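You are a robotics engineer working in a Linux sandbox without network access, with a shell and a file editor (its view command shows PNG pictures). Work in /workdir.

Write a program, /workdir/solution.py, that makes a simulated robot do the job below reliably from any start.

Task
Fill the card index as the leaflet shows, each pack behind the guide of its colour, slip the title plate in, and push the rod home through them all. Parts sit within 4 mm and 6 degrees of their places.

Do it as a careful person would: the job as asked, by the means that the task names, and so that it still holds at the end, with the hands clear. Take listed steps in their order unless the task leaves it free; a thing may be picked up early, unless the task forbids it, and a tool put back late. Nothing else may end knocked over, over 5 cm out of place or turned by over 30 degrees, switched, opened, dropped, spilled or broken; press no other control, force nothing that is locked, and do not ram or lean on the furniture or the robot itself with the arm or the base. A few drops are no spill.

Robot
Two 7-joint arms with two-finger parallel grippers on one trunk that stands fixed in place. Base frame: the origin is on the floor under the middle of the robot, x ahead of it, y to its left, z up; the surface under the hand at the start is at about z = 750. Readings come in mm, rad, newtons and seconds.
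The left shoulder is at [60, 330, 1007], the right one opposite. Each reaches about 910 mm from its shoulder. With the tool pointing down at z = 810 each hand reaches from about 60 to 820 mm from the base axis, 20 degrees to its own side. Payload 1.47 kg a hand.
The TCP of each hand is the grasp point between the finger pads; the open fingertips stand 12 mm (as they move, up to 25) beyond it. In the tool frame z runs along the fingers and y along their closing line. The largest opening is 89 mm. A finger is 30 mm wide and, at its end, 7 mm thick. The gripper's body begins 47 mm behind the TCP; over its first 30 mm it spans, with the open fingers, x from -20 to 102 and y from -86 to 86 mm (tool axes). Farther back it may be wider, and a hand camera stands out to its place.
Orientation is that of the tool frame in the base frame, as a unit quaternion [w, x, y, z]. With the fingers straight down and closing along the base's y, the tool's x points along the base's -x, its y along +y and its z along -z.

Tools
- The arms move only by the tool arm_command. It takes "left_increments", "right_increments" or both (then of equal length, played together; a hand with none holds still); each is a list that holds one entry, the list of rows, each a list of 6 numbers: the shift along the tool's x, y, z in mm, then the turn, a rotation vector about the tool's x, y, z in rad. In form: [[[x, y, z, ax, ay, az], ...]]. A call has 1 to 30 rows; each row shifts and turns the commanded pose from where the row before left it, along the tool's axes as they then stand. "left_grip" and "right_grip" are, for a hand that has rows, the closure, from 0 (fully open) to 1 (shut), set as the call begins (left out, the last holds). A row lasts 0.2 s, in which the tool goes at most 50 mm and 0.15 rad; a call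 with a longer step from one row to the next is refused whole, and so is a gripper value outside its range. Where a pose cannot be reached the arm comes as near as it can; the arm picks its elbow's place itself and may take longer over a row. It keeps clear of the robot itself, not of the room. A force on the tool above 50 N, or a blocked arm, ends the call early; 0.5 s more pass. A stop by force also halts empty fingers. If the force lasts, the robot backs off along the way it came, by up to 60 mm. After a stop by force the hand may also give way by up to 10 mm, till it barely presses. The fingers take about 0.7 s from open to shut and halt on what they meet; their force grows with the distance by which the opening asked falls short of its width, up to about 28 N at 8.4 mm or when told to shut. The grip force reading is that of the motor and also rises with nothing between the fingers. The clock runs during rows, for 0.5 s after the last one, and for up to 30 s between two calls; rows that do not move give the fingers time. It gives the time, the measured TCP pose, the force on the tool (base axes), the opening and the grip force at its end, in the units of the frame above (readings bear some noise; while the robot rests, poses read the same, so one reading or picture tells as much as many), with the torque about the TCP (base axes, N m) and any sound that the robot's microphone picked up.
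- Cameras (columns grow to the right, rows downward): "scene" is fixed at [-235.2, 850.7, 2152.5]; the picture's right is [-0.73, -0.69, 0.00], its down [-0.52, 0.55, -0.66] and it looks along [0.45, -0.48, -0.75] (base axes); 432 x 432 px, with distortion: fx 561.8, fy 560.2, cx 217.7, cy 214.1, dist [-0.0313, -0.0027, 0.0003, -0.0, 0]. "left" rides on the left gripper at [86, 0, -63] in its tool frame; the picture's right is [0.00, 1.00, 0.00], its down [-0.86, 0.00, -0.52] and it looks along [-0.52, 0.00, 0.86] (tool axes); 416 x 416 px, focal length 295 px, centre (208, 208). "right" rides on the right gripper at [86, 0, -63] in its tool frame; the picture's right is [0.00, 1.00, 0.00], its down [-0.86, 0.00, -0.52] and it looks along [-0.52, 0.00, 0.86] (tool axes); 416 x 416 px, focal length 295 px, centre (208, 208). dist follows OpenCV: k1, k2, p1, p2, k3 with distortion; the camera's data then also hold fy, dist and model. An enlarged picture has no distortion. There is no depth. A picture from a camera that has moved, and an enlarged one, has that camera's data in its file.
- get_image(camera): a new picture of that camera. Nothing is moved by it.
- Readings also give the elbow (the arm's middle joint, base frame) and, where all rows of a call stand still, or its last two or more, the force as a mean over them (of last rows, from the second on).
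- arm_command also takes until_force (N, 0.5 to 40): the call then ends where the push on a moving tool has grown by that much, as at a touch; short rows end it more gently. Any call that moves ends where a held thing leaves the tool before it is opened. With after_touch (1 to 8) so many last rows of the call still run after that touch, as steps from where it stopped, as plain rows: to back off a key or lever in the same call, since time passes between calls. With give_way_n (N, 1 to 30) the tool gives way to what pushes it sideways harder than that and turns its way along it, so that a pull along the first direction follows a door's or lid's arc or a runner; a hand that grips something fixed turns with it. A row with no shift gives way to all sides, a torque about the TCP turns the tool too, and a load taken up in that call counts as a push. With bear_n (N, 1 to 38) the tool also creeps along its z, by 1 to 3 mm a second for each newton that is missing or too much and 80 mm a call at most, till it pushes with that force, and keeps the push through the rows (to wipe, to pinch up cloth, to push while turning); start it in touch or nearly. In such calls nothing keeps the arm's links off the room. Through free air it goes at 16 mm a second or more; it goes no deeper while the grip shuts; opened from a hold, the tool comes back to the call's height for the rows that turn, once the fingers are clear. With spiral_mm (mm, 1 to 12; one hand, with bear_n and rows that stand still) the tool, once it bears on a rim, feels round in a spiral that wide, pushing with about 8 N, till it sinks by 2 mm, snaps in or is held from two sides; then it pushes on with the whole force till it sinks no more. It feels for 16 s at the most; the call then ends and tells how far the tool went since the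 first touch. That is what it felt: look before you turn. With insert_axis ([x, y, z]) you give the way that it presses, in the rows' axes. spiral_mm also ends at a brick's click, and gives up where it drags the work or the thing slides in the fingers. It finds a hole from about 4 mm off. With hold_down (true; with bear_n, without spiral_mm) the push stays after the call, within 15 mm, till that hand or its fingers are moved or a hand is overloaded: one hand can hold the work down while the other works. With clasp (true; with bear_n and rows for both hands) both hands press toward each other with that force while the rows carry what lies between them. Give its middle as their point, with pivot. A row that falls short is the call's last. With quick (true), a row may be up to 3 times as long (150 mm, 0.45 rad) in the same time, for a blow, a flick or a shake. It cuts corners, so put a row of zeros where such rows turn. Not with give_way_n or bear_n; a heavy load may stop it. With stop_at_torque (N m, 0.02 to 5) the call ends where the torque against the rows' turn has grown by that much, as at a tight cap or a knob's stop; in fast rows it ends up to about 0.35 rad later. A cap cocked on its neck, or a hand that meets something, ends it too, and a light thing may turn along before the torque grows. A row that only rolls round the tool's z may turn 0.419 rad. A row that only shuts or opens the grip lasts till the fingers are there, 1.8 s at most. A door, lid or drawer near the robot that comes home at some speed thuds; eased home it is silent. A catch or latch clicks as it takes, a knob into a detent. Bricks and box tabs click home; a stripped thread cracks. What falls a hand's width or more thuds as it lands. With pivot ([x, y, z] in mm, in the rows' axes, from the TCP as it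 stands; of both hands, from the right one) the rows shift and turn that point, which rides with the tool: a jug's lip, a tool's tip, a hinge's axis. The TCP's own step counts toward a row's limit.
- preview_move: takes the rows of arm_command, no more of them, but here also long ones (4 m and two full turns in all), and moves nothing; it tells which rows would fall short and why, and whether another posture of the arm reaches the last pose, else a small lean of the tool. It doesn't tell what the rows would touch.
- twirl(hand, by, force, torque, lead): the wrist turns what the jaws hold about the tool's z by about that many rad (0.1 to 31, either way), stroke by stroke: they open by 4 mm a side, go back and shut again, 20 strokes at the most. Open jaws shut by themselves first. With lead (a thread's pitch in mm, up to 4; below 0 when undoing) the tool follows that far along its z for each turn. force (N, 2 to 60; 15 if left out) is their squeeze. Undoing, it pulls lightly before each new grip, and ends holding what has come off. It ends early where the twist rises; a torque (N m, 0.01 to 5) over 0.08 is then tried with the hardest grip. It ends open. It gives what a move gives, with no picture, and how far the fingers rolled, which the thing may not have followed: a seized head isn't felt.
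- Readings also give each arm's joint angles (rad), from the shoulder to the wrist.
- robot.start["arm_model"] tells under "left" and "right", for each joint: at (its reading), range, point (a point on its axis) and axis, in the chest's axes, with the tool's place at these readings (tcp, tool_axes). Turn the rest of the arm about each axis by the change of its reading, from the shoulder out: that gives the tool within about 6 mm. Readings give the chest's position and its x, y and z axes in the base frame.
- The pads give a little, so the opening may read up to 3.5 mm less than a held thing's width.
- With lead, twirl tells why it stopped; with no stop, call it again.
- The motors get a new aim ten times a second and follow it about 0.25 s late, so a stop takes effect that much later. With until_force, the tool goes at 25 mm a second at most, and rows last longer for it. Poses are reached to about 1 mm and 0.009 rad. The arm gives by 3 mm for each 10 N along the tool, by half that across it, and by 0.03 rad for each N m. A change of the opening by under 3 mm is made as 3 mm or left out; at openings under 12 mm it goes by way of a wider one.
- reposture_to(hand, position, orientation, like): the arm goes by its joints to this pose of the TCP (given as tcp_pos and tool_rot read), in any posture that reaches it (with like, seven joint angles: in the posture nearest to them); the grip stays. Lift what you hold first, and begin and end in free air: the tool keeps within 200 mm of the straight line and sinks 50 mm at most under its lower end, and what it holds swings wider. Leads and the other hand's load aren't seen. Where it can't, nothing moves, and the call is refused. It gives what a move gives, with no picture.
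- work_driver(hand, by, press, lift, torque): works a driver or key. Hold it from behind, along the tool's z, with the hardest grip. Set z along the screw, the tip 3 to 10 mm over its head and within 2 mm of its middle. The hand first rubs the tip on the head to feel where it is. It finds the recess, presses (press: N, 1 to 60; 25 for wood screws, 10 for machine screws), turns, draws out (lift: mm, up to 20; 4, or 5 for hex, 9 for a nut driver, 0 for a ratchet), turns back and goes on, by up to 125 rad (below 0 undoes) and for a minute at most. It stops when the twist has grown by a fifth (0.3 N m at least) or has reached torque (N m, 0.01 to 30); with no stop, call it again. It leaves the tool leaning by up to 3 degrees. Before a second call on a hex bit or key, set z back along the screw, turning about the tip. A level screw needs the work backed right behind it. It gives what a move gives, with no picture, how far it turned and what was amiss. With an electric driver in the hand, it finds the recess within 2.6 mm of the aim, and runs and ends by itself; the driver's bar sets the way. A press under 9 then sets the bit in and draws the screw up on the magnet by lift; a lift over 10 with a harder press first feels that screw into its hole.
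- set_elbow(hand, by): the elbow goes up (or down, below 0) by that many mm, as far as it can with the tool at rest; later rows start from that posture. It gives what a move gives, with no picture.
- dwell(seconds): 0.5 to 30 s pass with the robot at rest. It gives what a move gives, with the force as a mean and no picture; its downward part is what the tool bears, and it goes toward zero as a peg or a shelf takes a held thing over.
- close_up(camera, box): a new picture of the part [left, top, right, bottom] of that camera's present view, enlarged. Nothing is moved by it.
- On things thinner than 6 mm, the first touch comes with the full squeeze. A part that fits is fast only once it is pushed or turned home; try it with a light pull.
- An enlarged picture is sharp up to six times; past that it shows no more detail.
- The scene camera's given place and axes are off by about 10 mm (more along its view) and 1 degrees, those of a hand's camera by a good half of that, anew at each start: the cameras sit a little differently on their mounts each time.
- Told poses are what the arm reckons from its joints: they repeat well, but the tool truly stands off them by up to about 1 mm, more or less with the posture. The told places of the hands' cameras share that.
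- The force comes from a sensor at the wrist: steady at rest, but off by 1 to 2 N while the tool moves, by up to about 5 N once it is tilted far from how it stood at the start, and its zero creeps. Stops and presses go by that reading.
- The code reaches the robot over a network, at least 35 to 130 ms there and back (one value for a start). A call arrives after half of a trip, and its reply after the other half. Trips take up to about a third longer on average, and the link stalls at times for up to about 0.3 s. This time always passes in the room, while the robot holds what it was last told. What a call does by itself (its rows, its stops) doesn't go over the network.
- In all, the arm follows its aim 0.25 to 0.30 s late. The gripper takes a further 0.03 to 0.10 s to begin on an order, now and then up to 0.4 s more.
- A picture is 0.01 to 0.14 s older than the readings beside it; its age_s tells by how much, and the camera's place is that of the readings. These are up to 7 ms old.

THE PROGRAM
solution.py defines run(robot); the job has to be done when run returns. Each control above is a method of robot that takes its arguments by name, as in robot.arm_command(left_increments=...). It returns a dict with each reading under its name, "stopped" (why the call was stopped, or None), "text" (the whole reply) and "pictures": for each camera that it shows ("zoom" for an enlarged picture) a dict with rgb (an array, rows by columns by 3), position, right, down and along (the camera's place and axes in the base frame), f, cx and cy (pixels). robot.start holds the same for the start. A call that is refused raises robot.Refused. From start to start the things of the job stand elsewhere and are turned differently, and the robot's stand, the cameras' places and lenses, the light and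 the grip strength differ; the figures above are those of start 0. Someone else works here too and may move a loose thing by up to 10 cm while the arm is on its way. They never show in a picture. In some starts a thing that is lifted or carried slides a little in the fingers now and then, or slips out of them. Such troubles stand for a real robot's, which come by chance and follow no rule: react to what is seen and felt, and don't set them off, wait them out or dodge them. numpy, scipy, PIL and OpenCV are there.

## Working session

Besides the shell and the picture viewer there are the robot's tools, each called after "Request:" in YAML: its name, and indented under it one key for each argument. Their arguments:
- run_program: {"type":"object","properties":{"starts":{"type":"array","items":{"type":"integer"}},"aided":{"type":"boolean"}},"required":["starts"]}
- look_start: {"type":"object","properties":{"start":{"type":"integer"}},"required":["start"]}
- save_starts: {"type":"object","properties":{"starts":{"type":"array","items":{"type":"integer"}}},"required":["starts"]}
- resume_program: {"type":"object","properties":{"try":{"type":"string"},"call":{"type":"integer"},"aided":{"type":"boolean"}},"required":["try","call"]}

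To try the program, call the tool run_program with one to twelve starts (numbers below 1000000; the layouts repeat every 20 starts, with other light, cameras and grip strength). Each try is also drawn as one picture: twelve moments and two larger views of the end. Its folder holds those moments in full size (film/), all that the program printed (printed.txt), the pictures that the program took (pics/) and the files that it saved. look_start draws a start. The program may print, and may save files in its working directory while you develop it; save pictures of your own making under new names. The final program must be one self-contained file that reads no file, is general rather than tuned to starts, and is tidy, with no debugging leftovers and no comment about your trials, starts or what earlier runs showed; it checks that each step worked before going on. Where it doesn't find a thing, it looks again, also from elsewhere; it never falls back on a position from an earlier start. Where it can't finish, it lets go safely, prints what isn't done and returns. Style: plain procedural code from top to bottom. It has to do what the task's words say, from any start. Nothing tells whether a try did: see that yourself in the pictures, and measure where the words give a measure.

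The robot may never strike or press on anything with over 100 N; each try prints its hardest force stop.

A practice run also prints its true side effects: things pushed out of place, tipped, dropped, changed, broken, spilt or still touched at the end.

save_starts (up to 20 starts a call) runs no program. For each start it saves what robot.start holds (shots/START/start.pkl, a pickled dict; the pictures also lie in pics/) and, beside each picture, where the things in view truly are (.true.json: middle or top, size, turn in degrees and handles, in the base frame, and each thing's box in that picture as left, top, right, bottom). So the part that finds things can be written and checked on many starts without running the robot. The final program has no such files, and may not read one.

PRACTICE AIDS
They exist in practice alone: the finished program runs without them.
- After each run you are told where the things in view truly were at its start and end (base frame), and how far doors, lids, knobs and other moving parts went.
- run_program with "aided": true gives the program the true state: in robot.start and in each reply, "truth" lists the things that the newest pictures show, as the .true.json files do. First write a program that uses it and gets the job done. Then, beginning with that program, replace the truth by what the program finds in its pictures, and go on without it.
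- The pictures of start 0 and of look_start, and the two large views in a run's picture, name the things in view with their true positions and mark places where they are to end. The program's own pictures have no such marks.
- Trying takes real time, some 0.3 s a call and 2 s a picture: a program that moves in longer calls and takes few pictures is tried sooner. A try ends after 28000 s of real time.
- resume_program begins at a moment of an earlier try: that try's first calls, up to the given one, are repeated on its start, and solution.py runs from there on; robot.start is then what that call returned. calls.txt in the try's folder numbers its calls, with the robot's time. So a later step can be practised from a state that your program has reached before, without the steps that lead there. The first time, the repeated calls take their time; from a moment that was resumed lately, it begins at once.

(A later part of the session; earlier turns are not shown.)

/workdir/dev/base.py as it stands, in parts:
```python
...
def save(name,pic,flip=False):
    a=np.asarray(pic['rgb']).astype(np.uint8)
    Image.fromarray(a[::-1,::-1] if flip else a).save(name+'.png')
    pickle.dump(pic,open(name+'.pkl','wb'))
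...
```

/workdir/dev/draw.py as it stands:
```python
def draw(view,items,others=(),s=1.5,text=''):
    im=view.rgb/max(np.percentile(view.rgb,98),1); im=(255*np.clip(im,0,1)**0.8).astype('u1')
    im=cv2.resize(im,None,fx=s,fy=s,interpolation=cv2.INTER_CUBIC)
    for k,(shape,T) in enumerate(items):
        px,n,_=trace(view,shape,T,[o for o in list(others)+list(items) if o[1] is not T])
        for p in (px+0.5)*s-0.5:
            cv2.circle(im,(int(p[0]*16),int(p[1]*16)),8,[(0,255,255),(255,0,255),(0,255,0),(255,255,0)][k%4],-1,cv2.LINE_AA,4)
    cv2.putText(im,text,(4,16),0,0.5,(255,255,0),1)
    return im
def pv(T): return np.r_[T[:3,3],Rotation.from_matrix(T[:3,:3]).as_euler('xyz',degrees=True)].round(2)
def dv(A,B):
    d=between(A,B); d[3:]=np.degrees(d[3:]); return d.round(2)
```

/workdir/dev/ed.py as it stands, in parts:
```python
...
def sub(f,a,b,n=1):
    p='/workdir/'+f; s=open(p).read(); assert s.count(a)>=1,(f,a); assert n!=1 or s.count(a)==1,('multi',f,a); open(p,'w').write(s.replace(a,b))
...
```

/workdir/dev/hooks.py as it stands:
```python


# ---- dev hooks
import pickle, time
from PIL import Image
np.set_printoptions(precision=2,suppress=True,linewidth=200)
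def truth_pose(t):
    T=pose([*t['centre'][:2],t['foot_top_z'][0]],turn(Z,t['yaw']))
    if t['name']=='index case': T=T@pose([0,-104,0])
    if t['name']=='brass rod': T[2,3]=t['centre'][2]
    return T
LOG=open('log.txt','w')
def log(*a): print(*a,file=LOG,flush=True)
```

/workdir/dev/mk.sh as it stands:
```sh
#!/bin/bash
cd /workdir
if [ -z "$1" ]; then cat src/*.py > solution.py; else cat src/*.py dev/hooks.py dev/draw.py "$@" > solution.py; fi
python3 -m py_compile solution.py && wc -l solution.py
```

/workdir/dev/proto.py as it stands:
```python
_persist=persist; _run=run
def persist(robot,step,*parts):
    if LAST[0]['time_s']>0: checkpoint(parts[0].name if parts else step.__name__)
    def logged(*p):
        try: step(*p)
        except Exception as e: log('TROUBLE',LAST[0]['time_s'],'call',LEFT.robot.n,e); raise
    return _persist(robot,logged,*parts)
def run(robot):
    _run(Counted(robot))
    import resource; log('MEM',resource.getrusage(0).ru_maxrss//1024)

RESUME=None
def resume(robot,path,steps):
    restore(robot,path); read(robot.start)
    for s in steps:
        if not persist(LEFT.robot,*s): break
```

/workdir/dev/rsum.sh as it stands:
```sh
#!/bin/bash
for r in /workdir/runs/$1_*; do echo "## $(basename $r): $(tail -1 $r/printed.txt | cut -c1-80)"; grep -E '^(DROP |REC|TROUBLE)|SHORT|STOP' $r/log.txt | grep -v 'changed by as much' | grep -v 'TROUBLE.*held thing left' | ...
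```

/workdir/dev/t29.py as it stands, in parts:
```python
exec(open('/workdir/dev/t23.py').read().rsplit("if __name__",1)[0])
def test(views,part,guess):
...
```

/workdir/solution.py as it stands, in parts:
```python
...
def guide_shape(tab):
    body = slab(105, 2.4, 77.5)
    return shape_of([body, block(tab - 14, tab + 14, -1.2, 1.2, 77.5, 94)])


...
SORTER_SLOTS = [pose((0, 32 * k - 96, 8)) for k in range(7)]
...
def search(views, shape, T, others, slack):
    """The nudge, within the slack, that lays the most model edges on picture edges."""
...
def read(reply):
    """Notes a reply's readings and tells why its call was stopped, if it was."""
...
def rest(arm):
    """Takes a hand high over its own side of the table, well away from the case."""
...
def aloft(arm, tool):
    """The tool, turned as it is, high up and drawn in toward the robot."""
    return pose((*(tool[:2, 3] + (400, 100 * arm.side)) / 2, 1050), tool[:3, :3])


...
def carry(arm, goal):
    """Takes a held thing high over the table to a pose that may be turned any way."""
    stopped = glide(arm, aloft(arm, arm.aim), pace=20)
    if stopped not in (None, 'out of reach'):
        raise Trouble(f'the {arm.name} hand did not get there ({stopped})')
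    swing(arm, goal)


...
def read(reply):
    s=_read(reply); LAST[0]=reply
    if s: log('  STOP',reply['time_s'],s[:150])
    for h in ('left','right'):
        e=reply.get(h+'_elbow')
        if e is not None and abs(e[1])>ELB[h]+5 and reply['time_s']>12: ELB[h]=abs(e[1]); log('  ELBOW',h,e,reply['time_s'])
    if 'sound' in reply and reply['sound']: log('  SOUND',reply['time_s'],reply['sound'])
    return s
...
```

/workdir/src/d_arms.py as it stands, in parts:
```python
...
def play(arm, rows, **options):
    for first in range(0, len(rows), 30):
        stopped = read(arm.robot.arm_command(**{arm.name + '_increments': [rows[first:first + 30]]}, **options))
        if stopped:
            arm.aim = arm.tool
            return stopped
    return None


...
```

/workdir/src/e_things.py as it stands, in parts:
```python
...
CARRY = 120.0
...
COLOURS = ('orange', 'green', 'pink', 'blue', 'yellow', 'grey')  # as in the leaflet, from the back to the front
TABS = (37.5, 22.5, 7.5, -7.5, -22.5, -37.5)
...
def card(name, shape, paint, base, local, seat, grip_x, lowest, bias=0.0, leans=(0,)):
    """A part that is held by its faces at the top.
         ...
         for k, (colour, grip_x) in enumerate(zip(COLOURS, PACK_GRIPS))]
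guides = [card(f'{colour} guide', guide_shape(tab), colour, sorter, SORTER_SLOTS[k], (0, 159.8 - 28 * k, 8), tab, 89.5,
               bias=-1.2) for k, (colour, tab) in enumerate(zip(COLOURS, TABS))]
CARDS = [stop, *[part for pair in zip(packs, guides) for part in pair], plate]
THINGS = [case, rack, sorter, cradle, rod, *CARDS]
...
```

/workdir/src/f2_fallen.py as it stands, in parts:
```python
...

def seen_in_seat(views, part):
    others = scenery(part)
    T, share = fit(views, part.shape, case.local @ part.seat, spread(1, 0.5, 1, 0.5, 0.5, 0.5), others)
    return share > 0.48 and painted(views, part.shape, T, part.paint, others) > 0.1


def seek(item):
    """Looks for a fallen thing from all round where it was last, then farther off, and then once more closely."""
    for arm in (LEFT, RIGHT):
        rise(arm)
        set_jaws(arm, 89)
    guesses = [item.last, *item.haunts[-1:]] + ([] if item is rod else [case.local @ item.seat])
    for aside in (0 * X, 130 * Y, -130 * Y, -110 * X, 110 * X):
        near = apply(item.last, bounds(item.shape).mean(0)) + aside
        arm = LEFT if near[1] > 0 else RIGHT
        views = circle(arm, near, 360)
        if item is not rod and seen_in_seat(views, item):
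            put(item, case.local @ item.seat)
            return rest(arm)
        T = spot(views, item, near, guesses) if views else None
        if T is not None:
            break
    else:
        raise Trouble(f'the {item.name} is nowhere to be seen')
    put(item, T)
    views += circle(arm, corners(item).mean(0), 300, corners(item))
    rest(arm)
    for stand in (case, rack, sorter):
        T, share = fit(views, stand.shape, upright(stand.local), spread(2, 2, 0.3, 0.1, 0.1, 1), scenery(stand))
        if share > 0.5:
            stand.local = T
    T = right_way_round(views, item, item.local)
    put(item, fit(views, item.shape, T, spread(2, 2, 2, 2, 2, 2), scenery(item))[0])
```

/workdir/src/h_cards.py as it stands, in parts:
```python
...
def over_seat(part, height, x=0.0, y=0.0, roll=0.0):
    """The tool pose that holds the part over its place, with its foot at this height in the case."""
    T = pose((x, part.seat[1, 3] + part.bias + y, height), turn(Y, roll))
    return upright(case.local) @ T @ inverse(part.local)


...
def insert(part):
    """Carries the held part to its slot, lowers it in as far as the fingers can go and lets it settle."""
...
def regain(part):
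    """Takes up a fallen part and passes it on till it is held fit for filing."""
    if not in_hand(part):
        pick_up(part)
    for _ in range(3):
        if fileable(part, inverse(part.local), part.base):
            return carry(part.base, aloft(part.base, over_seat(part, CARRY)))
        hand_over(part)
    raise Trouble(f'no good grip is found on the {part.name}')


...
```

```bash
cd /workdir && export OMP_NUM_THREADS=1 OPENBLAS_NUM_THREADS=1; python3 dev/stat1.py 045; dev/rsum.sh 045; awk '/^== green pack/{p=1} /^== green guide/{p=0} p' runs/045_start314/log.txt | sed 's/  */ /g' | cut -c1-150 | tail -19; grep -B8 -A3 TROUBLE runs/045_start311/log.txt | sed 's/  */ /g' | cut -c1-150
```

```text
guide 46 blocked 2 mean [-0.4  0.9  0.0  0.5 -0.2  0.0] sd [ 2.2  1.0  1.5  0.6  0.7  0.2]
    045_start314 green guide [ 4.3 -2.5 -3.5 -0.7 -3.2  0.2] 2
    045_start315 green guide [-0.2 -0.5 -0.2 -0.1 -0.4  0.1] 2
pack 48 blocked 1 mean [-0.1  0.0 -0.3  0.1 -0.1 -0.1] sd [ 0.9  0.5  1.2  0.5  0.2  0.3]
    045_start313 green pack [-0.1  0.6  0.2  0.8 -0.3 -0.1] 1
plate 8 blocked 1 mean [-0.8  0.0  0.7  0.1 -0.1 -0.1] sd [ 2.2  0.6  1.5  0.2  0.2  0.5]
    045_start313 title plate [-0.0 -0.7  1.7  0.1  0.3  0.3] 1
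stop 8 blocked 0 mean [ 0.6  0.6  0.7  0.5 -0.2 -0.2] sd [ 0.6  0.5  0.5  0.1  0.1  0.4]
back stop 8 share min/10%/med [0.69, 0.69, 0.8] z [-0.9 -0.8 -0.6 -0.4 -0.3]
blue guide 8 share min/10%/med [0.65, 0.66, 0.68] z [-0.5 -0.2  0.5  0.6  0.7]
blue pack 8 share min/10%/med [0.56, 0.62, 0.73] z [-0.0  0.1  0.2  0.6  0.7]
green guide 8 share min/10%/med [0.56, 0.59, 0.64] z [-0.1  0.1  0.3  0.4  0.4]
green pack 10 share min/10%/med [0.64, 0.65, 0.73] z [ 0.3  0.3  0.6  5.7  5.7]
grey guide 8 share min/10%/med [0.66, 0.67, 0.68] z [ 0.8  0.9  1.0  1.2  1.5]
grey pack 8 share min/10%/med [0.47, 0.49, 0.72] z [-0.2 -0.1  0.0  0.3  0.4]
orange guide 8 share min/10%/med [0.48, 0.49, 0.57] z [-1.2 -0.8 -0.4 -0.0  0.0]
orange pack 8 share min/10%/med [0.65, 0.67, 0.76] z [-0.2  0.0  0.2  0.7  0.7]
pink guide 8 share min/10%/med [0.62, 0.65, 0.68] z [ 0.2  0.3  0.5  0.6  0.7]
pink pack 8 share min/10%/med [0.7, 0.7, 0.76] z [-0.1  0.1  0.3  0.6  0.8]
title plate 8 share min/10%/med [0.71, 0.72, 0.8] z [-0.6 -0.6 -0.4  0.0  0.1]
yellow guide 8 share min/10%/med [0.64, 0.66, 0.68] z [-0.6  0.0  0.7  0.9  1.1]
yellow pack 8 share min/10%/med [0.65, 0.7, 0.77] z [ 0.2  0.2  0.3  0.6  0.7]
## 045_start311: The card index is filled.
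TROUBLE 136.8 call 72 the case was not where it had stood
## 045_start312: The card index is filled.
## 045_start313: The card index is filled.
## 045_start314: The card index is filled.
 STOP 262.4 stopped in row 5 (right hand): the held thing left the tool; the commanded pose is now the measured one
REC seek orange guide [ 494.4 -310.5 757.7 -1.2 -0.1 -5.7] in case [309.9 76.1 7.6 -1.1 -0.2 84.4] cpu 7
REC plan 1 cpu 2 ('right', 'w2.4 at [38. 0. 83.] dir [-0. 0. -1.] cam [ 1. -0. -0.]', 16.4, array([1., 0.]))
TROUBLE 459.5 call 282 the green pack does not sink to its seat
REC seek green pack [565.0 0.0 757.9 0.0 0.0 -90.3] in case [ 0. 145.8 8. 0. 0. 0. ] cpu 0
## 045_start315: The card index is filled.
 STOP 120.0 stopped in row 19 (left hand): the held thing left the tool; the commanded pose is now the measured one
## 045_start316: The card index is filled.
## 045_start317: The card index is filled.
 STOP 803.6 stopped in row 5 (right hand): the held thing left the tool; the commanded pose is now the measured one
REC seek grey guide [ 619.1 -311.6 758.8 -1.4 0.1 1.0] in case [328.3 143.6 8.7 -1.4 0.1 91.8 ] cpu 6
REC plan 1 cpu 2 ('right', 'w2.4 at [-38. 0. 83.] dir [-0. 0. -1.] cam [ 1. -0. -0.]', 16.4, array([1., 0.]))
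## 045_start318: The card index is filled.
 glide 427.0 left {'pace': 4, 'until_force': 7} miss [-0.71 -0.11 -0.65 0.16 0.08 0.03] F [ 0.3 -0.6 -0.2] w 12.0 False
 jaws 428.2 left 21.0 21.6 0.1 F [ 0.4 -0.6 0.3]
 fit 068 case r 0.81 d [-0.03 -0.14 0.34 -0.13 -0.17 -0. ] at [419.16 1.07 750.17 -0.08 -0.1 -90.38]
 fit 069 pack r 0.64 d [-0.59 0.03 5.73 -0.15 -0.14 -0.01] at [565.12 0.66 763.69 -0.11 -0.06 -90.38]
 jaws 434.0 left 0 0.0 22.7 F [ 0.4 -0.8 0. ]
 glide 438.8 left {'pace': 4, 'until_force': 8} miss [ 0.09 0.18 -0.67 0. 0. 0.03] F [ 0.3 -0.9 0.2] w 0.0 False
 fit 070 case r 0.81 d [-0.03 -0.16 0.25 -0.13 -0.18 -0. ] at [419.14 1.07 750.08 -0.08 -0.1 -90.38]
 fit 071 pack r 0.65 d [-0.59 0.02 5.71 -0.16 -0.14 -0. ] at [565.11 0.66 763.66 -0.12 -0.07 -90.38]
 jaws 444.3 left 0 0.0 22.8 F [ 0.5 -0.9 -0.1]
 glide 449.1 left {'pace': 4, 'until_force': 8} miss [ 1.39 0.67 -0.77 0. 0. 0.03] F [ 0.1 -0.4 0.7] w 0.0 False
 fit 072 case r 0.81 d [-0.02 -0.13 0.32 -0.13 -0.18 -0. ] at [419.18 1.06 750.16 -0.08 -0.1 -90.38]
 fit 073 pack r 0.65 d [-0.58 0.02 5.74 -0.14 -0.13 -0. ] at [565.11 0.65 763.69 -0.09 -0.06 -90.38]
 jaws 454.7 left 0 0.0 23.1 F [ 0.3 -0.8 -0.1]
 glide 459.5 left {'pace': 4, 'until_force': 8} miss [ 0.08 -0.62 -0.67 0. 0. 0.03] F [ 0.7 -0.8 0.4] w 0.0 False
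TROUBLE 459.5 call 282 the green pack does not sink to its seat
 jaws 463.1 left 89 88.8 0.0 F [ 0.4 -0.5 0. ]
 jaws 464.1 right 89 88.5 0.1 F [-0.1 -0.1 -0.4]
 fit 074 pack llll 0.75 d [ 0.09 0.69 0.76 0.18 -0.08 -0.05] at [565.78 -0.02 758.71 0.23 -0.01 -90.43]
REC seek green pack [565.09 0.07 757.95 0.05 0.07 -90.38] in case [ 0. 145.8 8. 0. 0. 0. ] cpu 0
 match sorter 0.3 [ 472.36 -149.88 749.75 -0.19 -0.09 3.73]
 match cradle 0.33 [ 789.99 -316.93 750.86 0.09 -0.09 -2.52]
 match back stop 0.51 [720.3 203.46 750.25 0.2 0.01 -40. ]
== turn_case call 45 t 72.0
 jaws 109.3 left 36 36.9 0.1 F [0.2 0.2 0.2]
 fit 009 case l 0.76 d [-0.34 -0.23 0.29 0.05 -0.05 -0.06] at [ 613.95 -111.88 750.29 0.05 -0.05 -34.08]
 fit 010 case l 0.08 d [ 1.29 -0.01 -0.33 -0.02 -0. -0.32] at [ 615.02 -112.61 749.97 -0.02 -0. -34.4 ]
 match case 0.52 [593.38 -22.18 749.26 0.02 -0.18 -30.44]
TROUBLE 136.8 call 72 the case was not where it had stood
 jaws 153.6 left 36 36.9 0.1 F [0. 0.6 0.6]
 fit 011 case l 0.74 d [-0.15 -0.8 0.36 0.07 -0.04 -0.3 ] at [592.85 -22.79 750.36 0.07 -0.04 -30.74]
 fit 012 case l 0.69 d [-0.56 0.26 0.03 0.09 0. -0.08] at [592.51 -22.28 750.39 0.09 0. -30.82]
```

```bash
cd /workdir && cat > /tmp/e.py <<'EOF'
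import sys; sys.path.insert(0,'/workdir/dev')
from ed import *
sub('src/f2_fallen.py',"""            return rest(arm)
""","""            rest(arm)
            return
""")
sub('src/f2_fallen.py','''def seen_in_seat(views, part):
''','''def seen_in_seat(views, part):
    """Whether the part is in its seat after all, where too little of it shows for a free search."""
''')
sub('src/h_cards.py',"""            return carry(part.base, aloft(part.base, over_seat(part, CARRY)))
""","""            carry(part.base, aloft(part.base, over_seat(part, CARRY)))
            return
""")
sub('src/e_things.py',"""guides = [card(f'{colour} guide', guide_shape(tab), colour, sorter, SORTER_SLOTS[k], (0, 159.8 - 28 * k, 8), tab, 89.5,
               bias=-1.2) for k, (colour, tab) in enumerate(zip(COLOURS, TABS))]""",
"""guides = [card(f'{colour} guide', guide_shape(tab), colour, sorter, SORTER_SLOTS[k], (0, 159.8 - 28 * k, 8),
               tab, 89.5, bias=-1.2)
          for k, (colour, tab) in enumerate(zip(COLOURS, TABS))]""")
EOF
python3 /tmp/e.py && dev/mk.sh && awk 'length>120{print FILENAME": "FNR}' solution.py; python3 -m pyflakes solution.py 2>&1 | head; python3 - <<'EOF'
import ast,re
src=open('/workdir/solution.py').read(); t=ast.parse(src)
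names=[n.name for n in t.body if isinstance(n,(ast.FunctionDef,ast.ClassDef))]+[x.id for n in t.body if isinstance(n,ast.Assign) for tg in n.targets for x in ast.walk(tg) if isinstance(x,ast.Name)]
print('unused:',[n for n in names if len(re.findall(r'\b'+n+r'\b',src))<2], 'dups:',[n for n in set(names) if names.count(n)>1])
EOF
grep -nE "open\(|truth|pickle|print\(|#" solution.py | grep -v '# -----' ; grep -h MEM runs/04[35]*/log.txt | tr '\n' ' '; md5sum solution.py
```

```text
1742 solution.py
python3.13: No module named pyflakes
unused: ['run'] dups: []
636:COLOURS = ('orange', 'green', 'pink', 'blue', 'yellow', 'grey')  # as in the leaflet, from the back to the front
638:PACK_GRIPS = (0, 3.5, -11.5, -26.5, 26.5, 11.5)  # clear of the tab behind
1723:            print(f'Trouble: {trouble}')
1742:    print('Not done: ' + ', '.join(step[0] for step in steps) if steps else 'The card index is filled.')
MEM 241 MEM 264 MEM 233 MEM 263 MEM 263 MEM 234 MEM 234 MEM 257 MEM 245 MEM 241 MEM 264 MEM 239 MEM 233 MEM 261 MEM 233 3f29f8d111d3b5d83f148e7089a3d4fa  solution.py
```

Request:
run_program:
  starts: [501,502,503,505,507,519]

```text
start 501: the program ran to its end; ended at 1160 s after 767 calls; force stops 0; side effects: none; picture: runs/046_start501/film.png
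truly, at the start (base frame, mm): index case middle [645.0, -36.0, 794.0], turned -167.0 degrees; index pack middle [560.0, 269.0, 795.0], turned 2.0 degrees; tab guide middle [474.0, -383.0, 805.0], turned -10.0 degrees; index pack middle [563.0, 161.0, 795.0], turned 2.0 degrees; tab guide middle [491.0, -288.0, 805.0], turned -10.0 degrees; index pack middle [558.0, 341.0, 795.0], turned 2.0 degrees; tab guide middle [469.0, -415.0, 805.0], turned -10.0 degrees; index pack middle [562.0, 197.0, 795.0], turned 2.0 degrees; tab guide middle [497.0, -257.0, 805.0], turned -10.0 degrees; index pack middle [559.0, 305.0, 795.0], turned 2.0 degrees; tab guide middle [480.0, -352.0, 805.0], turned -10.0 degrees; index pack middle [561.0, 233.0, 795.0], turned 2.0 degrees; tab guide middle [485.0, -320.0, 805.0], turned -10.0 degrees; back stop middle [698.0, 215.0, 785.0], turned -30.0 degrees; title plate middle [502.0, -225.0, 778.0], turned -10.0 degrees; brass rod middle [705.0, -320.0, 770.0], turned 18.0 degrees
truly, at the end (base frame, mm): index case middle [572.0, -4.0, 794.0], turned -89.0 degrees; index pack middle [502.0, -6.0, 795.0], turned -89.0 degrees; tab guide middle [488.0, -5.0, 805.0], turned -89.0 degrees; index pack middle [530.0, -5.0, 795.0], turned -89.0 degrees; tab guide middle [516.0, -5.0, 805.0], turned -89.0 degrees; index pack middle [558.0, -4.0, 795.0], turned -89.0 degrees; tab guide middle [544.0, -4.0, 805.0], turned -89.0 degrees; index pack middle [586.0, -4.0, 795.0], turned -89.0 degrees; tab guide middle [572.0, -4.0, 805.0], turned -89.0 degrees; index pack middle [614.0, -3.0, 795.0], turned -89.0 degrees; tab guide middle [600.0, -2.0, 805.0], turned -89.0 degrees; index pack middle [642.0, -2.0, 795.0], turned -89.0 degrees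; tab guide middle [628.0, -2.0, 805.0], turned -89.0 degrees; back stop middle [661.0, -2.0, 793.0], turned -89.0 degrees; title plate middle [467.0, -6.0, 819.0], turned -89.0 degrees; brass rod middle [564.0, -4.0, 769.0], turned -89.0 degrees
Trouble: the orange guide is not seen in the fingers
Trouble: the left hand did not get there (stopped in row 5 (left hand): the held thing left the tool; the commanded pose is now the measured one)
The card index is filled.

start 502: the program ran to its end; ended at 1044 s after 701 calls; force stops 0; side effects: none; picture: runs/046_start502/film.png
truly, at the start (base frame, mm): index case middle [568.0, 66.0, 794.0], turned 117.0 degrees; index pack middle [473.0, 331.0, 795.0], turned -26.0 degrees; tab guide middle [477.0, -264.0, 805.0], turned 10.0 degrees; index pack middle [424.0, 234.0, 795.0], turned -26.0 degrees; tab guide middle [461.0, -169.0, 805.0], turned 10.0 degrees; index pack middle [505.0, 395.0, 795.0], turned -26.0 degrees; tab guide middle [482.0, -295.0, 805.0], turned 10.0 degrees; index pack middle [440.0, 266.0, 795.0], turned -26.0 degrees; tab guide middle [456.0, -137.0, 805.0], turned 10.0 degrees; index pack middle [489.0, 363.0, 795.0], turned -26.0 degrees; tab guide middle [472.0, -232.0, 805.0], turned 10.0 degrees; index pack middle [457.0, 299.0, 795.0], turned -26.0 degrees; tab guide middle [466.0, -201.0, 805.0], turned 10.0 degrees; back stop middle [663.0, 343.0, 785.0], turned -29.0 degrees; title plate middle [450.0, -106.0, 778.0], turned 10.0 degrees; brass rod middle [750.0, -167.0, 770.0], turned 3.0 degrees
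truly, at the end (base frame, mm): index case middle [522.0, 31.0, 794.0], turned -90.0 degrees; index pack middle [453.0, 31.0, 795.0], turned -90.0 degrees; tab guide middle [438.0, 32.0, 805.0], turned -90.0 degrees; index pack middle [481.0, 31.0, 795.0], turned -90.0 degrees; tab guide middle [467.0, 31.0, 805.0], turned -90.0 degrees; index pack middle [508.0, 31.0, 795.0], turned -90.0 degrees; tab guide middle [494.0, 31.0, 805.0], turned -90.0 degrees; index pack middle [536.0, 31.0, 795.0], turned -90.0 degrees; tab guide middle [522.0, 32.0, 805.0], turned -90.0 degrees; index pack middle [565.0, 32.0, 795.0], turned -90.0 degrees; tab guide middle [551.0, 31.0, 805.0], turned -90.0 degrees; index pack middle [592.0, 32.0, 795.0], turned -90.0 degrees; tab guide middle [579.0, 32.0, 805.0], turned -90.0 degrees; back stop middle [612.0, 30.0, 793.0], turned -90.0 degrees; title plate middle [417.0, 31.0, 819.0], turned -90.0 degrees; brass rod middle [750.0, -167.0, 770.0], turned 3.0 degrees
Trouble: the left hand did not get there (stopped in row 5 (left hand): the held thing left the tool; the commanded pose is now the measured one)
Trouble: the right hand did not get there (stopped in row 4 (right hand): the held thing left the tool; the commanded pose is now the measured one)
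Trouble: out of the right arm's reach
Trouble: out of the right arm's reach
Trouble: out of the right arm's reach
Trouble: out of the right arm's reach
Trouble: out of the right arm's reach
Trouble: out of the right arm's reach
Trouble: out of the right arm's reach
Trouble: out of the right arm's reach
Not done: rod

start 503: the program ran to its end; ended at 1036 s after 642 calls; force stops 0; side effects: none; picture: runs/046_start503/film.png
truly, at the start (base frame, mm): index case middle [472.0, -2.0, 794.0], turned 77.0 degrees; index pack middle [439.0, 234.0, 795.0], turned -7.0 degrees; tab guide middle [410.0, -312.0, 805.0], turned -3.0 degrees; index pack middle [427.0, 127.0, 795.0], turned -7.0 degrees; tab guide middle [415.0, -216.0, 805.0], turned -3.0 degrees; index pack middle [448.0, 306.0, 795.0], turned -7.0 degrees; tab guide middle [408.0, -344.0, 805.0], turned -3.0 degrees; index pack middle [431.0, 163.0, 795.0], turned -7.0 degrees; tab guide middle [417.0, -184.0, 805.0], turned -3.0 degrees; index pack middle [443.0, 270.0, 795.0], turned -7.0 degrees; tab guide middle [412.0, -280.0, 805.0], turned -3.0 degrees; index pack middle [435.0, 198.0, 795.0], turned -7.0 degrees; tab guide middle [413.0, -248.0, 805.0], turned -3.0 degrees; back stop middle [571.0, 203.0, 785.0], turned 30.0 degrees; title plate middle [419.0, -152.0, 778.0], turned -3.0 degrees; brass rod middle [637.0, -342.0, 770.0], turned -12.0 degrees
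truly, at the end (base frame, mm): index case middle [484.0, -10.0, 794.0], turned -90.0 degrees; index pack middle [414.0, -9.0, 795.0], turned -91.0 degrees; tab guide middle [400.0, -9.0, 805.0], turned -90.0 degrees; index pack middle [442.0, -10.0, 795.0], turned -90.0 degrees; tab guide middle [428.0, -9.0, 805.0], turned -90.0 degrees; index pack middle [470.0, -9.0, 795.0], turned -90.0 degrees; tab guide middle [456.0, -9.0, 805.0], turned -90.0 degrees; index pack middle [499.0, -9.0, 795.0], turned -90.0 degrees; tab guide middle [484.0, -10.0, 805.0], turned -90.0 degrees; index pack middle [527.0, -10.0, 795.0], turned -90.0 degrees; tab guide middle [513.0, -9.0, 805.0], turned -90.0 degrees; index pack middle [554.0, -10.0, 795.0], turned -90.0 degrees; tab guide middle [541.0, -9.0, 805.0], turned -90.0 degrees; back stop middle [574.0, -10.0, 793.0], turned -91.0 degrees; title plate middle [379.0, -9.0, 819.0], turned -90.0 degrees; brass rod middle [476.0, -10.0, 769.0], turned -90.0 degrees
The card index is filled.

start 505: the program ran to its end; ended at 1076 s after 673 calls; force stops 0; side effects: none; picture: runs/046_start505/film.png
truly, at the start (base frame, mm): index case middle [567.0, 61.0, 794.0], turned 162.0 degrees; index pack middle [387.0, 215.0, 795.0], turned 5.0 degrees; tab guide middle [493.0, -320.0, 805.0], turned -10.0 degrees; index pack middle [396.0, 107.0, 795.0], turned 5.0 degrees; tab guide middle [509.0, -225.0, 805.0], turned -10.0 degrees; index pack middle [381.0, 287.0, 795.0], turned 5.0 degrees; tab guide middle [488.0, -351.0, 805.0], turned -10.0 degrees; index pack middle [393.0, 143.0, 795.0], turned 5.0 degrees; tab guide middle [515.0, -194.0, 805.0], turned -10.0 degrees; index pack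 middle [384.0, 251.0, 795.0], turned 5.0 degrees; tab guide middle [499.0, -288.0, 805.0], turned -10.0 degrees; index pack middle [390.0, 179.0, 795.0], turned 5.0 degrees; tab guide middle [504.0, -257.0, 805.0], turned -10.0 degrees; back stop middle [646.0, 252.0, 785.0], turned -29.0 degrees; title plate middle [520.0, -162.0, 778.0], turned -10.0 degrees; brass rod middle [644.0, -399.0, 770.0], turned 5.0 degrees
truly, at the end (base frame, mm): index case middle [484.0, -27.0, 794.0], turned -90.0 degrees; index pack middle [414.0, -26.0, 795.0], turned -90.0 degrees; tab guide middle [400.0, -26.0, 805.0], turned -90.0 degrees; index pack middle [442.0, -27.0, 795.0], turned -90.0 degrees; tab guide middle [428.0, -27.0, 805.0], turned -90.0 degrees; index pack middle [470.0, -27.0, 795.0], turned -90.0 degrees; tab guide middle [456.0, -27.0, 805.0], turned -90.0 degrees; index pack middle [499.0, -28.0, 795.0], turned -90.0 degrees; tab guide middle [484.0, -26.0, 805.0], turned -90.0 degrees; index pack middle [527.0, -28.0, 795.0], turned -90.0 degrees; tab guide middle [513.0, -27.0, 805.0], turned -90.0 degrees; index pack middle [554.0, -27.0, 795.0], turned -90.0 degrees; tab guide middle [541.0, -26.0, 805.0], turned -90.0 degrees; back stop middle [574.0, -28.0, 793.0], turned -90.0 degrees; title plate middle [379.0, -26.0, 819.0], turned -90.0 degrees; brass rod middle [476.0, -28.0, 769.0], turned -90.0 degrees
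The card index is filled.

start 507: the program ran to its end; ended at 1039 s after 641 calls; force stops 0; side effects: none; picture: runs/046_start507/film.png
truly, at the start (base frame, mm): index case middle [625.0, 119.0, 794.0], turned 107.0 degrees; index pack middle [534.0, 484.0, 795.0], turned 1.0 degrees; tab guide middle [554.0, -201.0, 805.0], turned 10.0 degrees; index pack middle [536.0, 376.0, 795.0], turned 1.0 degrees; tab guide middle [538.0, -107.0, 805.0], turned 10.0 degrees; index pack middle [534.0, 556.0, 795.0], turned 1.0 degrees; tab guide middle [560.0, -233.0, 805.0], turned 10.0 degrees; index pack middle [535.0, 412.0, 795.0], turned 1.0 degrees; tab guide middle [532.0, -75.0, 805.0], turned 10.0 degrees; index pack middle [534.0, 520.0, 795.0], turned 1.0 degrees; tab guide middle [549.0, -170.0, 805.0], turned 10.0 degrees; index pack middle [535.0, 448.0, 795.0], turned 1.0 degrees; tab guide middle [543.0, -138.0, 805.0], turned 10.0 degrees; back stop middle [805.0, 373.0, 785.0], turned 39.0 degrees; title plate middle [527.0, -44.0, 778.0], turned 10.0 degrees; brass rod middle [719.0, -125.0, 770.0], turned 8.0 degrees
truly, at the end (base frame, mm): index case middle [544.0, 95.0, 794.0], turned -90.0 degrees; index pack middle [474.0, 95.0, 795.0], turned -90.0 degrees; tab guide middle [461.0, 95.0, 805.0], turned -90.0 degrees; index pack middle [502.0, 95.0, 795.0], turned -89.0 degrees; tab guide middle [489.0, 94.0, 805.0], turned -90.0 degrees; index pack middle [531.0, 96.0, 795.0], turned -90.0 degrees; tab guide middle [516.0, 95.0, 805.0], turned -90.0 degrees; index pack middle [559.0, 96.0, 795.0], turned -90.0 degrees; tab guide middle [545.0, 96.0, 805.0], turned -90.0 degrees; index pack middle [587.0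, 96.0, 795.0], turned -90.0 degrees; tab guide middle [573.0, 96.0, 805.0], turned -90.0 degrees; index pack middle [614.0, 96.0, 795.0], turned -90.0 degrees; tab guide middle [601.0, 96.0, 805.0], turned -90.0 degrees; back stop middle [635.0, 95.0, 793.0], turned -90.0 degrees; title plate middle [439.0, 95.0, 819.0], turned -90.0 degrees; brass rod middle [536.0, 95.0, 769.0], turned -90.0 degrees
The card index is filled.

start 519: the program ran to its end; ended at 308 s after 168 calls; force stops 0; side effects: none; picture: runs/046_start519/film.png
truly, at the start (base frame, mm): index case middle [514.0, -52.0, 794.0], turned -97.0 degrees; index pack middle [476.0, 246.0, 795.0], turned -4.0 degrees; tab guide middle [536.0, -408.0, 805.0], turned 8.0 degrees; index pack middle [468.0, 139.0, 795.0], turned -4.0 degrees; tab guide middle [523.0, -313.0, 805.0], turned 8.0 degrees; index pack middle [482.0, 318.0, 795.0], turned -4.0 degrees; tab guide middle [541.0, -440.0, 805.0], turned 8.0 degrees; index pack middle [471.0, 175.0, 795.0], turned -4.0 degrees; tab guide middle [518.0, -282.0, 805.0], turned 8.0 degrees; index pack middle [479.0, 282.0, 795.0], turned -4.0 degrees; tab guide middle [532.0, -377.0, 805.0], turned 8.0 degrees; index pack middle [474.0, 210.0, 795.0], turned -4.0 degrees; tab guide middle [527.0, -345.0, 805.0], turned 8.0 degrees; back stop middle [644.0, 267.0, 785.0], turned -13.0 degrees; title plate middle [514.0, -250.0, 778.0], turned 8.0 degrees; brass rod middle [692.0, -388.0, 770.0], turned -10.0 degrees
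truly, at the end (base frame, mm): index case middle [523.0, 1.0, 794.0], turned -90.0 degrees; index pack middle [476.0, 246.0, 795.0], turned -4.0 degrees; tab guide middle [536.0, -408.0, 805.0], turned 8.0 degrees; index pack middle [468.0, 139.0, 795.0], turned -4.0 degrees; tab guide middle [523.0, -313.0, 805.0], turned 8.0 degrees; index pack middle [482.0, 318.0, 795.0], turned -4.0 degrees; tab guide middle [541.0, -440.0, 805.0], turned 8.0 degrees; index pack middle [471.0, 175.0, 795.0], turned -4.0 degrees; tab guide middle [518.0, -282.0, 805.0], turned 8.0 degrees; index pack middle [479.0, 282.0, 795.0], turned -4.0 degrees; tab guide middle [532.0, -377.0, 805.0], turned 8.0 degrees; index pack middle [474.0, 210.0, 795.0], turned -4.0 degrees; tab guide middle [527.0, -345.0, 805.0], turned 8.0 degrees; back stop middle [550.0, 1.0, 765.0], turned -15.0 degrees; title plate middle [514.0, -250.0, 778.0], turned 8.0 degrees; brass rod middle [692.0, -388.0, 770.0], turned -10.0 degrees
Trouble: the left hand did not get there (stopped in row 5 (left hand): the held thing left the tool; the commanded pose is now the measured one)
Trouble: the left hand did not get there (stopped in row 9 (left hand): the held thing left the tool; the commanded pose is now the measured one)
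Trouble: there is no room to take the back stop
Trouble: there is no room to take the back stop
Trouble: there is no room to take the back stop
Trouble: there is no room to take the back stop
Trouble: there is no room to take the back stop
Trouble: there is no room to take the back stop
Trouble: there is no room to take the back stop
Trouble: there is no room to take the back stop
Not done: back stop, orange pack, orange guide, green pack, green guide, pink pack, pink guide, blue pack, blue guide, yellow pack, yellow guide, grey pack, grey guide, title plate, rod
```

```bash
cd /workdir && ls runs/046_start519/pics | tail -8; tail -5 runs/046_start502/calls.txt | cut -c1-200; python3 - <<'EOF'
from PIL import Image
import glob
f=sorted(glob.glob('/workdir/runs/046_start519/pics/*.png'))[-4:]
im=[Image.open(x).convert('RGB').resize((416,416)) for x in f]
o=Image.new('RGB',(416*4,416))
for i,x in enumerate(im): o.paste(x,(416*i,0))
o.save('/workdir/v/s519.png')
EOF
```

```text
183_zoom.json
183_zoom.png
187_zoom.json
187_zoom.png
191_zoom.json
191_zoom.png
194_zoom.json
194_zoom.png
697 1037.9 s reposture_to
698 1038.7 s reposture_to
699 1039.5 s reposture_to
700 1040.3 s reposture_to
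701 1043.7 s reposture_to
```

View /workdir/v/s519.png

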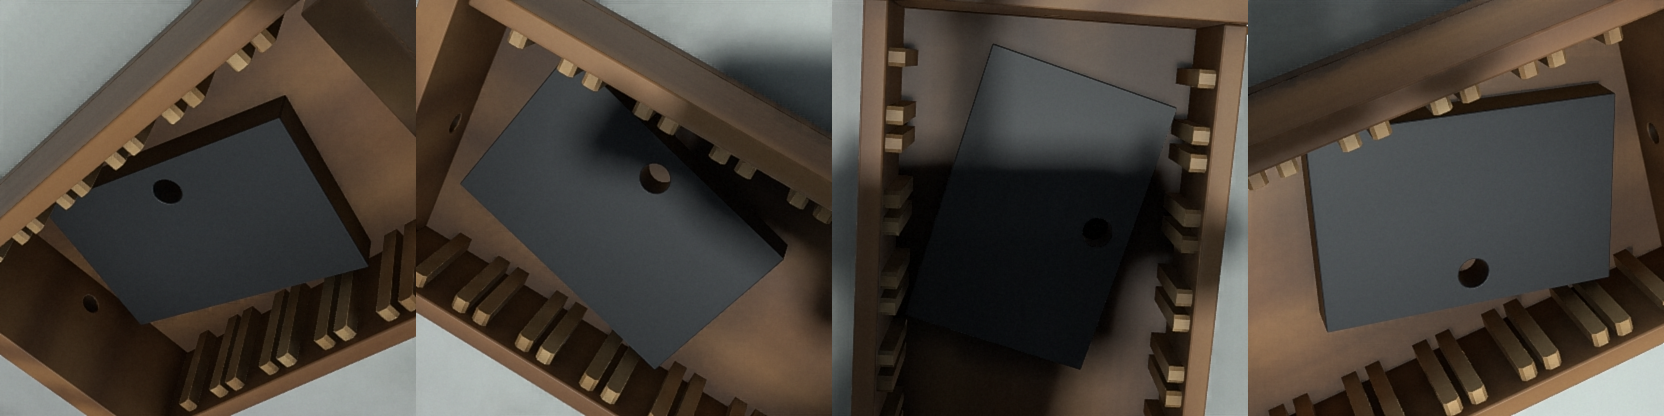

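```bash
cd /workdir && sed -n 72,135p runs/046_start519/calls.txt | cut -c1-60 | paste -sd' ' | sed 's/ s / /g; s/arm_command/ac/g; s/reposture_to/rp/g'; dev/mk.sh dev/trace.py dev/proto.py dev/rec.py
```

```text
72 144.3 get_image 73 145.6 ac 74 146.7 dwell 75 146.8 get_image 76 147.9 ac 77 149.7 ac 78 151.1 ac 79 152.4 ac 80 153.4 ac 81 155.5 ac 82 157.1 ac 83 158.1 ac 84 161.6 rp 85 164.4 rp 86 165.5 dwell 87 165.6 get_image 88 167.7 rp 89 168.8 dwell 90 169.0 get_image 91 170.9 rp 92 172.0 dwell 93 172.1 get_image 94 174.1 rp 95 175.2 dwell 96 175.3 get_image 97 181.0 rp 98 185.3 rp 99 186.4 dwell 100 186.6 close_up 101 188.1 ac 102 190.2 rp 103 191.3 dwell 104 191.4 close_up 105 192.5 ac 106 194.5 rp 107 195.6 dwell 108 195.7 close_up 109 197.7 rp 110 198.8 dwell 111 198.9 close_up 112 200.0 ac 113 202.3 rp 114 205.9 rp 115 207.1 rp 116 208.5 ac 117 212.1 ac 118 213.3 dwell 119 213.4 get_image 120 214.7 ac 121 216.3 ac 122 218.3 ac 123 219.8 ac 124 222.0 ac 125 223.0 ac 126 225.8 ac 127 228.8 ac 128 230.4 rp 129 231.9 rp 130 235.5 rp 131 237.1 ac 132 239.8 ac 133 240.8 ac 134 242.1 ac 135 243.7 ac
1875 solution.py
```

Request:
run_program:
  starts: [519,502]

```text
start 519: the program ran to its end; ended at 1145 s after 724 calls; force stops 0; side effects: none; picture: runs/047_start519/film.png
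truly, at the start (base frame, mm): index case middle [514.0, -52.0, 794.0], turned -97.0 degrees; index pack middle [476.0, 246.0, 795.0], turned -4.0 degrees; tab guide middle [536.0, -408.0, 805.0], turned 8.0 degrees; index pack middle [468.0, 139.0, 795.0], turned -4.0 degrees; tab guide middle [523.0, -313.0, 805.0], turned 8.0 degrees; index pack middle [482.0, 318.0, 795.0], turned -4.0 degrees; tab guide middle [541.0, -440.0, 805.0], turned 8.0 degrees; index pack middle [471.0, 175.0, 795.0], turned -4.0 degrees; tab guide middle [518.0, -282.0, 805.0], turned 8.0 degrees; index pack middle [479.0, 282.0, 795.0], turned -4.0 degrees; tab guide middle [532.0, -377.0, 805.0], turned 8.0 degrees; index pack middle [474.0, 210.0, 795.0], turned -4.0 degrees; tab guide middle [527.0, -345.0, 805.0], turned 8.0 degrees; back stop middle [644.0, 267.0, 785.0], turned -13.0 degrees; title plate middle [514.0, -250.0, 778.0], turned 8.0 degrees; brass rod middle [692.0, -388.0, 770.0], turned -10.0 degrees
truly, at the end (base frame, mm): index case middle [522.0, -1.0, 794.0], turned -90.0 degrees; index pack middle [453.0, 0.0, 795.0], turned -90.0 degrees; tab guide middle [438.0, -1.0, 805.0], turned -90.0 degrees; index pack middle [480.0, -1.0, 795.0], turned -90.0 degrees; tab guide middle [467.0, 0.0, 805.0], turned -89.0 degrees; index pack middle [509.0, 0.0, 795.0], turned -90.0 degrees; tab guide middle [495.0, 0.0, 805.0], turned -89.0 degrees; index pack middle [537.0, 0.0, 795.0], turned -90.0 degrees; tab guide middle [523.0, -1.0, 805.0], turned -90.0 degrees; index pack middle [565.0, 0.0, 795.0], turned -90.0 degrees; tab guide middle [551.0, 0.0, 805.0], turned -90.0 degrees; index pack middle [593.0, 1.0, 795.0], turned -90.0 degrees; tab guide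 middle [579.0, 0.0, 805.0], turned -90.0 degrees; back stop middle [612.0, 0.0, 793.0], turned -90.0 degrees; title plate middle [417.0, -1.0, 819.0], turned -90.0 degrees; brass rod middle [514.0, 0.0, 769.0], turned -90.0 degrees
Trouble: the left hand did not get there (stopped in row 5 (left hand): the held thing left the tool; the commanded pose is now the measured one)
Trouble: the green pack does not sink to its seat
The card index is filled.

start 502: the program ran to its end; ended at 1008 s after 660 calls; force stops 0; side effects: none; picture: runs/047_start502/film.png
truly, at the start (base frame, mm): index case middle [568.0, 66.0, 794.0], turned 117.0 degrees; index pack middle [473.0, 331.0, 795.0], turned -26.0 degrees; tab guide middle [477.0, -264.0, 805.0], turned 10.0 degrees; index pack middle [424.0, 234.0, 795.0], turned -26.0 degrees; tab guide middle [461.0, -169.0, 805.0], turned 10.0 degrees; index pack middle [505.0, 395.0, 795.0], turned -26.0 degrees; tab guide middle [482.0, -295.0, 805.0], turned 10.0 degrees; index pack middle [440.0, 266.0, 795.0], turned -26.0 degrees; tab guide middle [456.0, -137.0, 805.0], turned 10.0 degrees; index pack middle [489.0, 363.0, 795.0], turned -26.0 degrees; tab guide middle [472.0, -232.0, 805.0], turned 10.0 degrees; index pack middle [457.0, 299.0, 795.0], turned -26.0 degrees; tab guide middle [466.0, -201.0, 805.0], turned 10.0 degrees; back stop middle [663.0, 343.0, 785.0], turned -29.0 degrees; title plate middle [450.0, -106.0, 778.0], turned 10.0 degrees; brass rod middle [750.0, -167.0, 770.0], turned 3.0 degrees
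truly, at the end (base frame, mm): index case middle [523.0, 32.0, 794.0], turned -90.0 degrees; index pack middle [453.0, 32.0, 795.0], turned -90.0 degrees; tab guide middle [439.0, 31.0, 805.0], turned -90.0 degrees; index pack middle [481.0, 32.0, 795.0], turned -90.0 degrees; tab guide middle [467.0, 32.0, 805.0], turned -90.0 degrees; index pack middle [509.0, 33.0, 795.0], turned -90.0 degrees; tab guide middle [496.0, 32.0, 805.0], turned -90.0 degrees; index pack middle [538.0, 32.0, 795.0], turned -90.0 degrees; tab guide middle [524.0, 32.0, 805.0], turned -90.0 degrees; index pack middle [566.0, 32.0, 795.0], turned -90.0 degrees; tab guide middle [552.0, 32.0, 805.0], turned -90.0 degrees; index pack middle [594.0, 32.0, 795.0], turned -90.0 degrees; tab guide middle [580.0, 32.0, 805.0], turned -90.0 degrees; back stop middle [613.0, 32.0, 793.0], turned -90.0 degrees; title plate middle [417.0, 32.0, 819.0], turned -90.0 degrees; brass rod middle [515.0, 32.0, 769.0], turned -90.0 degrees
Trouble: the back stop slipped from the fingers
The card index is filled.
```

```bash
cd /workdir && export OMP_NUM_THREADS=1 OPENBLAS_NUM_THREADS=1; grep -E "match" runs/047_start502/log.txt | sed 's/  */ /g'; dev/rsum.sh 047; cat dev/lib.py | head -40; cat dev/t23.py | head -40; ls runs/046_start502/pics | head -30 | paste -sd' '; cat runs/046_start502/pics/$(ls runs/046_start502/pics | grep json | sed -n 4p)
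```

```text
 match case 0.66 [663.48 114.8 759.81 -0.48 0.54 116.96]
 match case 0.54 [666.58 107.84 746.22 -0.43 0.33 116.48]
 match rack 0.74 [465.31 316. 750.17 0.32 -0.03 -26.62]
 match sorter 0.37 [ 466.58 -199.82 749.82 0.02 -0.09 9.55]
 match cradle 0.45 [ 748.12 -160.54 750.63 0.01 -0.05 3.26]
 match back stop 0.66 [664.6 343.48 750.47 0.2 0. -29.23]
## 047_start502: The card index is filled.
 STOP 177.4 stopped in row 15 (left hand): the held thing left the tool; the commanded pose is now the measured one
TROUBLE 177.4 call 94 the back stop slipped from the fingers
REC seek back stop [613.6 32.1 758.3 0.0 -0.0 -90.2] in case [ 0. 193.6 8. 0. 0. 0. ] cpu 0
## 047_start519: The card index is filled.
 STOP 209.0 stopped in row 5 (left hand): the held thing left the tool; the commanded pose is now the measured one
REC seek orange pack [473.5 209.7 758.1 -0.1 -0.0 -4.3] in case [-210.0 54.7 8.1 -0.1 -0.0 85.7] cpu 6
REC plan 1 cpu 1 ('left', 'w12.0 at [-0. 0. 63.] dir [-0. 0. -1.] cam [ 1. -0. -0.]', 19.0, array([1., 0.]))
TROUBLE 459.0 call 279 the green pack does not sink to its seat
REC seek green pack [564.0 -0.3 758.5 0.0 0.1 -90.1] in case [ 0. 145.8 8. 0. 0. 0. ] cpu 0
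import glob, pickle, json, time, sys
from PIL import Image
for _f in sorted(glob.glob('/workdir/src/*.py')):
    exec(compile(open(_f).read(),_f,'exec'))
exec(open('/workdir/dev/draw.py').read())
def told_eye(p):
    return pose(p['position'],Rotation.from_matrix(np.column_stack([p['right'],p['down'],p['along']])).as_matrix())
def truth_pose(t):
    T=pose([*t['centre'][:2],t['foot_top_z'][0]],turn(Z,t['yaw']))
    if t['name']=='index case': T=T@pose([0,-104,0])
    if t['name']=='brass rod': T[2,3]=t['centre'][2]
    return T
def sheet(ims,cols,out='/workdir/v/a.png'):
    ims=list(ims)
    while len(ims)%cols: ims.append(ims[0]*0)
    Image.fromarray(np.vstack([np.hstack(ims[i:i+cols]) for i in range(0,len(ims),cols)])).save(out)
np.set_printoptions(precision=2,suppress=True,linewidth=170)
def fat(d):
    v=view_of(d,d['eye']); v.tool=d['tool']; v.arm={'left':LEFT,'right':RIGHT}[d['hand']]
    v.hands=[(SimpleNamespace(blocks=b),T) for b,T in d['hands']]; return v
def refine(shape,samples,minw=15,prior=3.0,mirror=True):
    """samples: (views, T, others, slack). Offsets of each model line, with all poses free."""
    E=shape.edges; ax=abs(E[:,3:6]).argmax(1); P=E[:,:3].copy(); sg=np.ones((len(E),3))
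    if mirror: sg[:,0]=np.where(P[:,0]<0,-1,1); sg[ax==0,0]=0; P[:,0]=abs(P[:,0])
    P[np.arange(len(E)),ax]=0
    keys,gid=np.unique(np.c_[ax,P.round(1)],axis=0,return_inverse=True); G=len(keys)
    rows=[]
    for views,T,others,slack in samples:
        T,q=fit(views,shape,T,slack,others)
        if q<0.45: continue
        A=[]
        for v in views:
            rays=E[:,:3]-apply(inverse(T),v.eye[:3,3]); sl=np.linalg.norm(np.cross(E[:,3:6],rays/np.linalg.norm(rays,axis=1,keepdims=True)),axis=1)
            keep=unhidden(v,apply(T,E[:,:3]),[(shape,T),*others])&(sl>0.2)
            px,n,g=trace(v,shape,T,others)
            if len(px)!=keep.sum() or not len(px): continue
            pk,off=edge_peaks(v,px,n,np.arange(-5,5.1,.5)); A.append((g,pk,off,gid[keep],sg[keep]))
        if A: rows.append(([np.concatenate(c) for c in zip(*A)],slack))
    D=np.zeros((G,3)); steps=np.zeros((len(rows),6))
    for width in (2,1.5,1.2,1,.8,.7,.7):
exec(open('/workdir/dev/t21.py').read().rsplit("if __name__",1)[0])
def load_spot(run,k,name):
    """the four views behind the k-th spot picture of a run"""
    r=f'/workdir/runs/{run}'; V=load_views(run); im=np.array(Image.open(f'{r}/s{k:02d}_spot.jpg'))
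    small=lambda a:cv2.resize(np.asarray(a,np.float32).mean(2),(26,26),interpolation=cv2.INTER_AREA).ravel()
    S=np.array([small(v['rgb']) for v in V]); idx=[int(np.argmax([np.corrcoef(small(im[:,416*j:416*j+416]),s)[0,1] for s in S])) for j in range(im.shape[1]//416)]
    cp=[int(re.search(r'call (\d+)',l).group(1)) for l in open(r+'/log.txt') if l.startswith('== '+name)][0]
    connect(SimpleNamespace(start=pickle.load(open(r+'/start.pkl','rb'))))
    d=_U(open(f'{r}/cp{cp}.pkl','rb')).load(); vars(table).update(d['table'])
    for n,v in d['all'].items(): vars(_named()[n]).update(v)
    l=[l for l in open(r+'/log.txt') if l.startswith('DROP '+name)][0]
    item=_named()[name]; put(item,from_pv(np.array(re.search(r'\[(.*?)\]',l).group(1).split(),float))); lose(item); item.tries=1
    return item,[fat(V[i]) for i in idx]
def explain(item,views):
    near=apply(item.last,bounds(item.shape).mean(0))*(1,1,0)+(TABLE+40)*Z
    evidence,middle=[clues(view,item) for view in views],bounds(item.shape).mean(0)
    for guess in candidates(evidence,item,near):
        T=right_way_round(views,item,fit(views,item.shape,guess,spread(3,3,3,3,3,3),scenery(item))[0])
        T,share=fit(views,item.shape,T,spread(2,2,2,2,2,2),scenery(item))
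        print(apply(guess,middle).round(),appraise(evidence,item.shape,guess[None,:3,:3],apply(guess,[middle]),1.2).round(2),'->',pv(T).round(),'share',round(share,2),'paint',round(painted(views,item.shape,T,item.paint,scenery(item)),2),'gap',round(gap(item.shape,T,scenery(item)),1),appraise(evidence,item.shape,T[None,:3,:3],apply(T,[middle]),1.2).round(2))
    return evidence
if __name__=='__main__':
    ims=[]
    for a in (('035_start223',4,'title plate'),('035_start220',8,'rod')):
        item,V=load_spot(*a); ev=explain(item,V)
        ims+=[np.dstack([np.clip(128+127*e[2][...,0],0,255)]*3).astype('u1') for e in ev]
        if item is plate:
            for v in V: print(sample(v.colours,project(v,np.array([[[403,-110,752.],[412,-112,752],[420,-90,752]]]))[0])[0].round(2).tolist())
    sheet([cv2.resize(i,(300,300)) for i in ims],4)
000_left.json 000_left.png 000_right.json 000_right.png 000_scene.json 000_scene.png 006_right.json 006_right.png 010_right.json 010_right.png 014_left.json 014_left.png 018_left.json 018_left.png 025_right.json 025_right.png 029_right.json 029_right.png 033_right.json 033_right.png 036_right.json 036_right.png 043_left.json 043_left.png 047_left.json 047_left.png 051_left.json 051_left.png 054_left.json 054_left.png
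{"position": [525.2, -370.5, 1281.1], "right": [0.0003, -1.0, -0.0001], "down": [-0.9979, -0.0002, -0.0658], "along": [0.0658, 0.0001, -0.9979], "f": 294.7, "cx": 208.0, "cy": 208.0, "age_s": 0.018}
```

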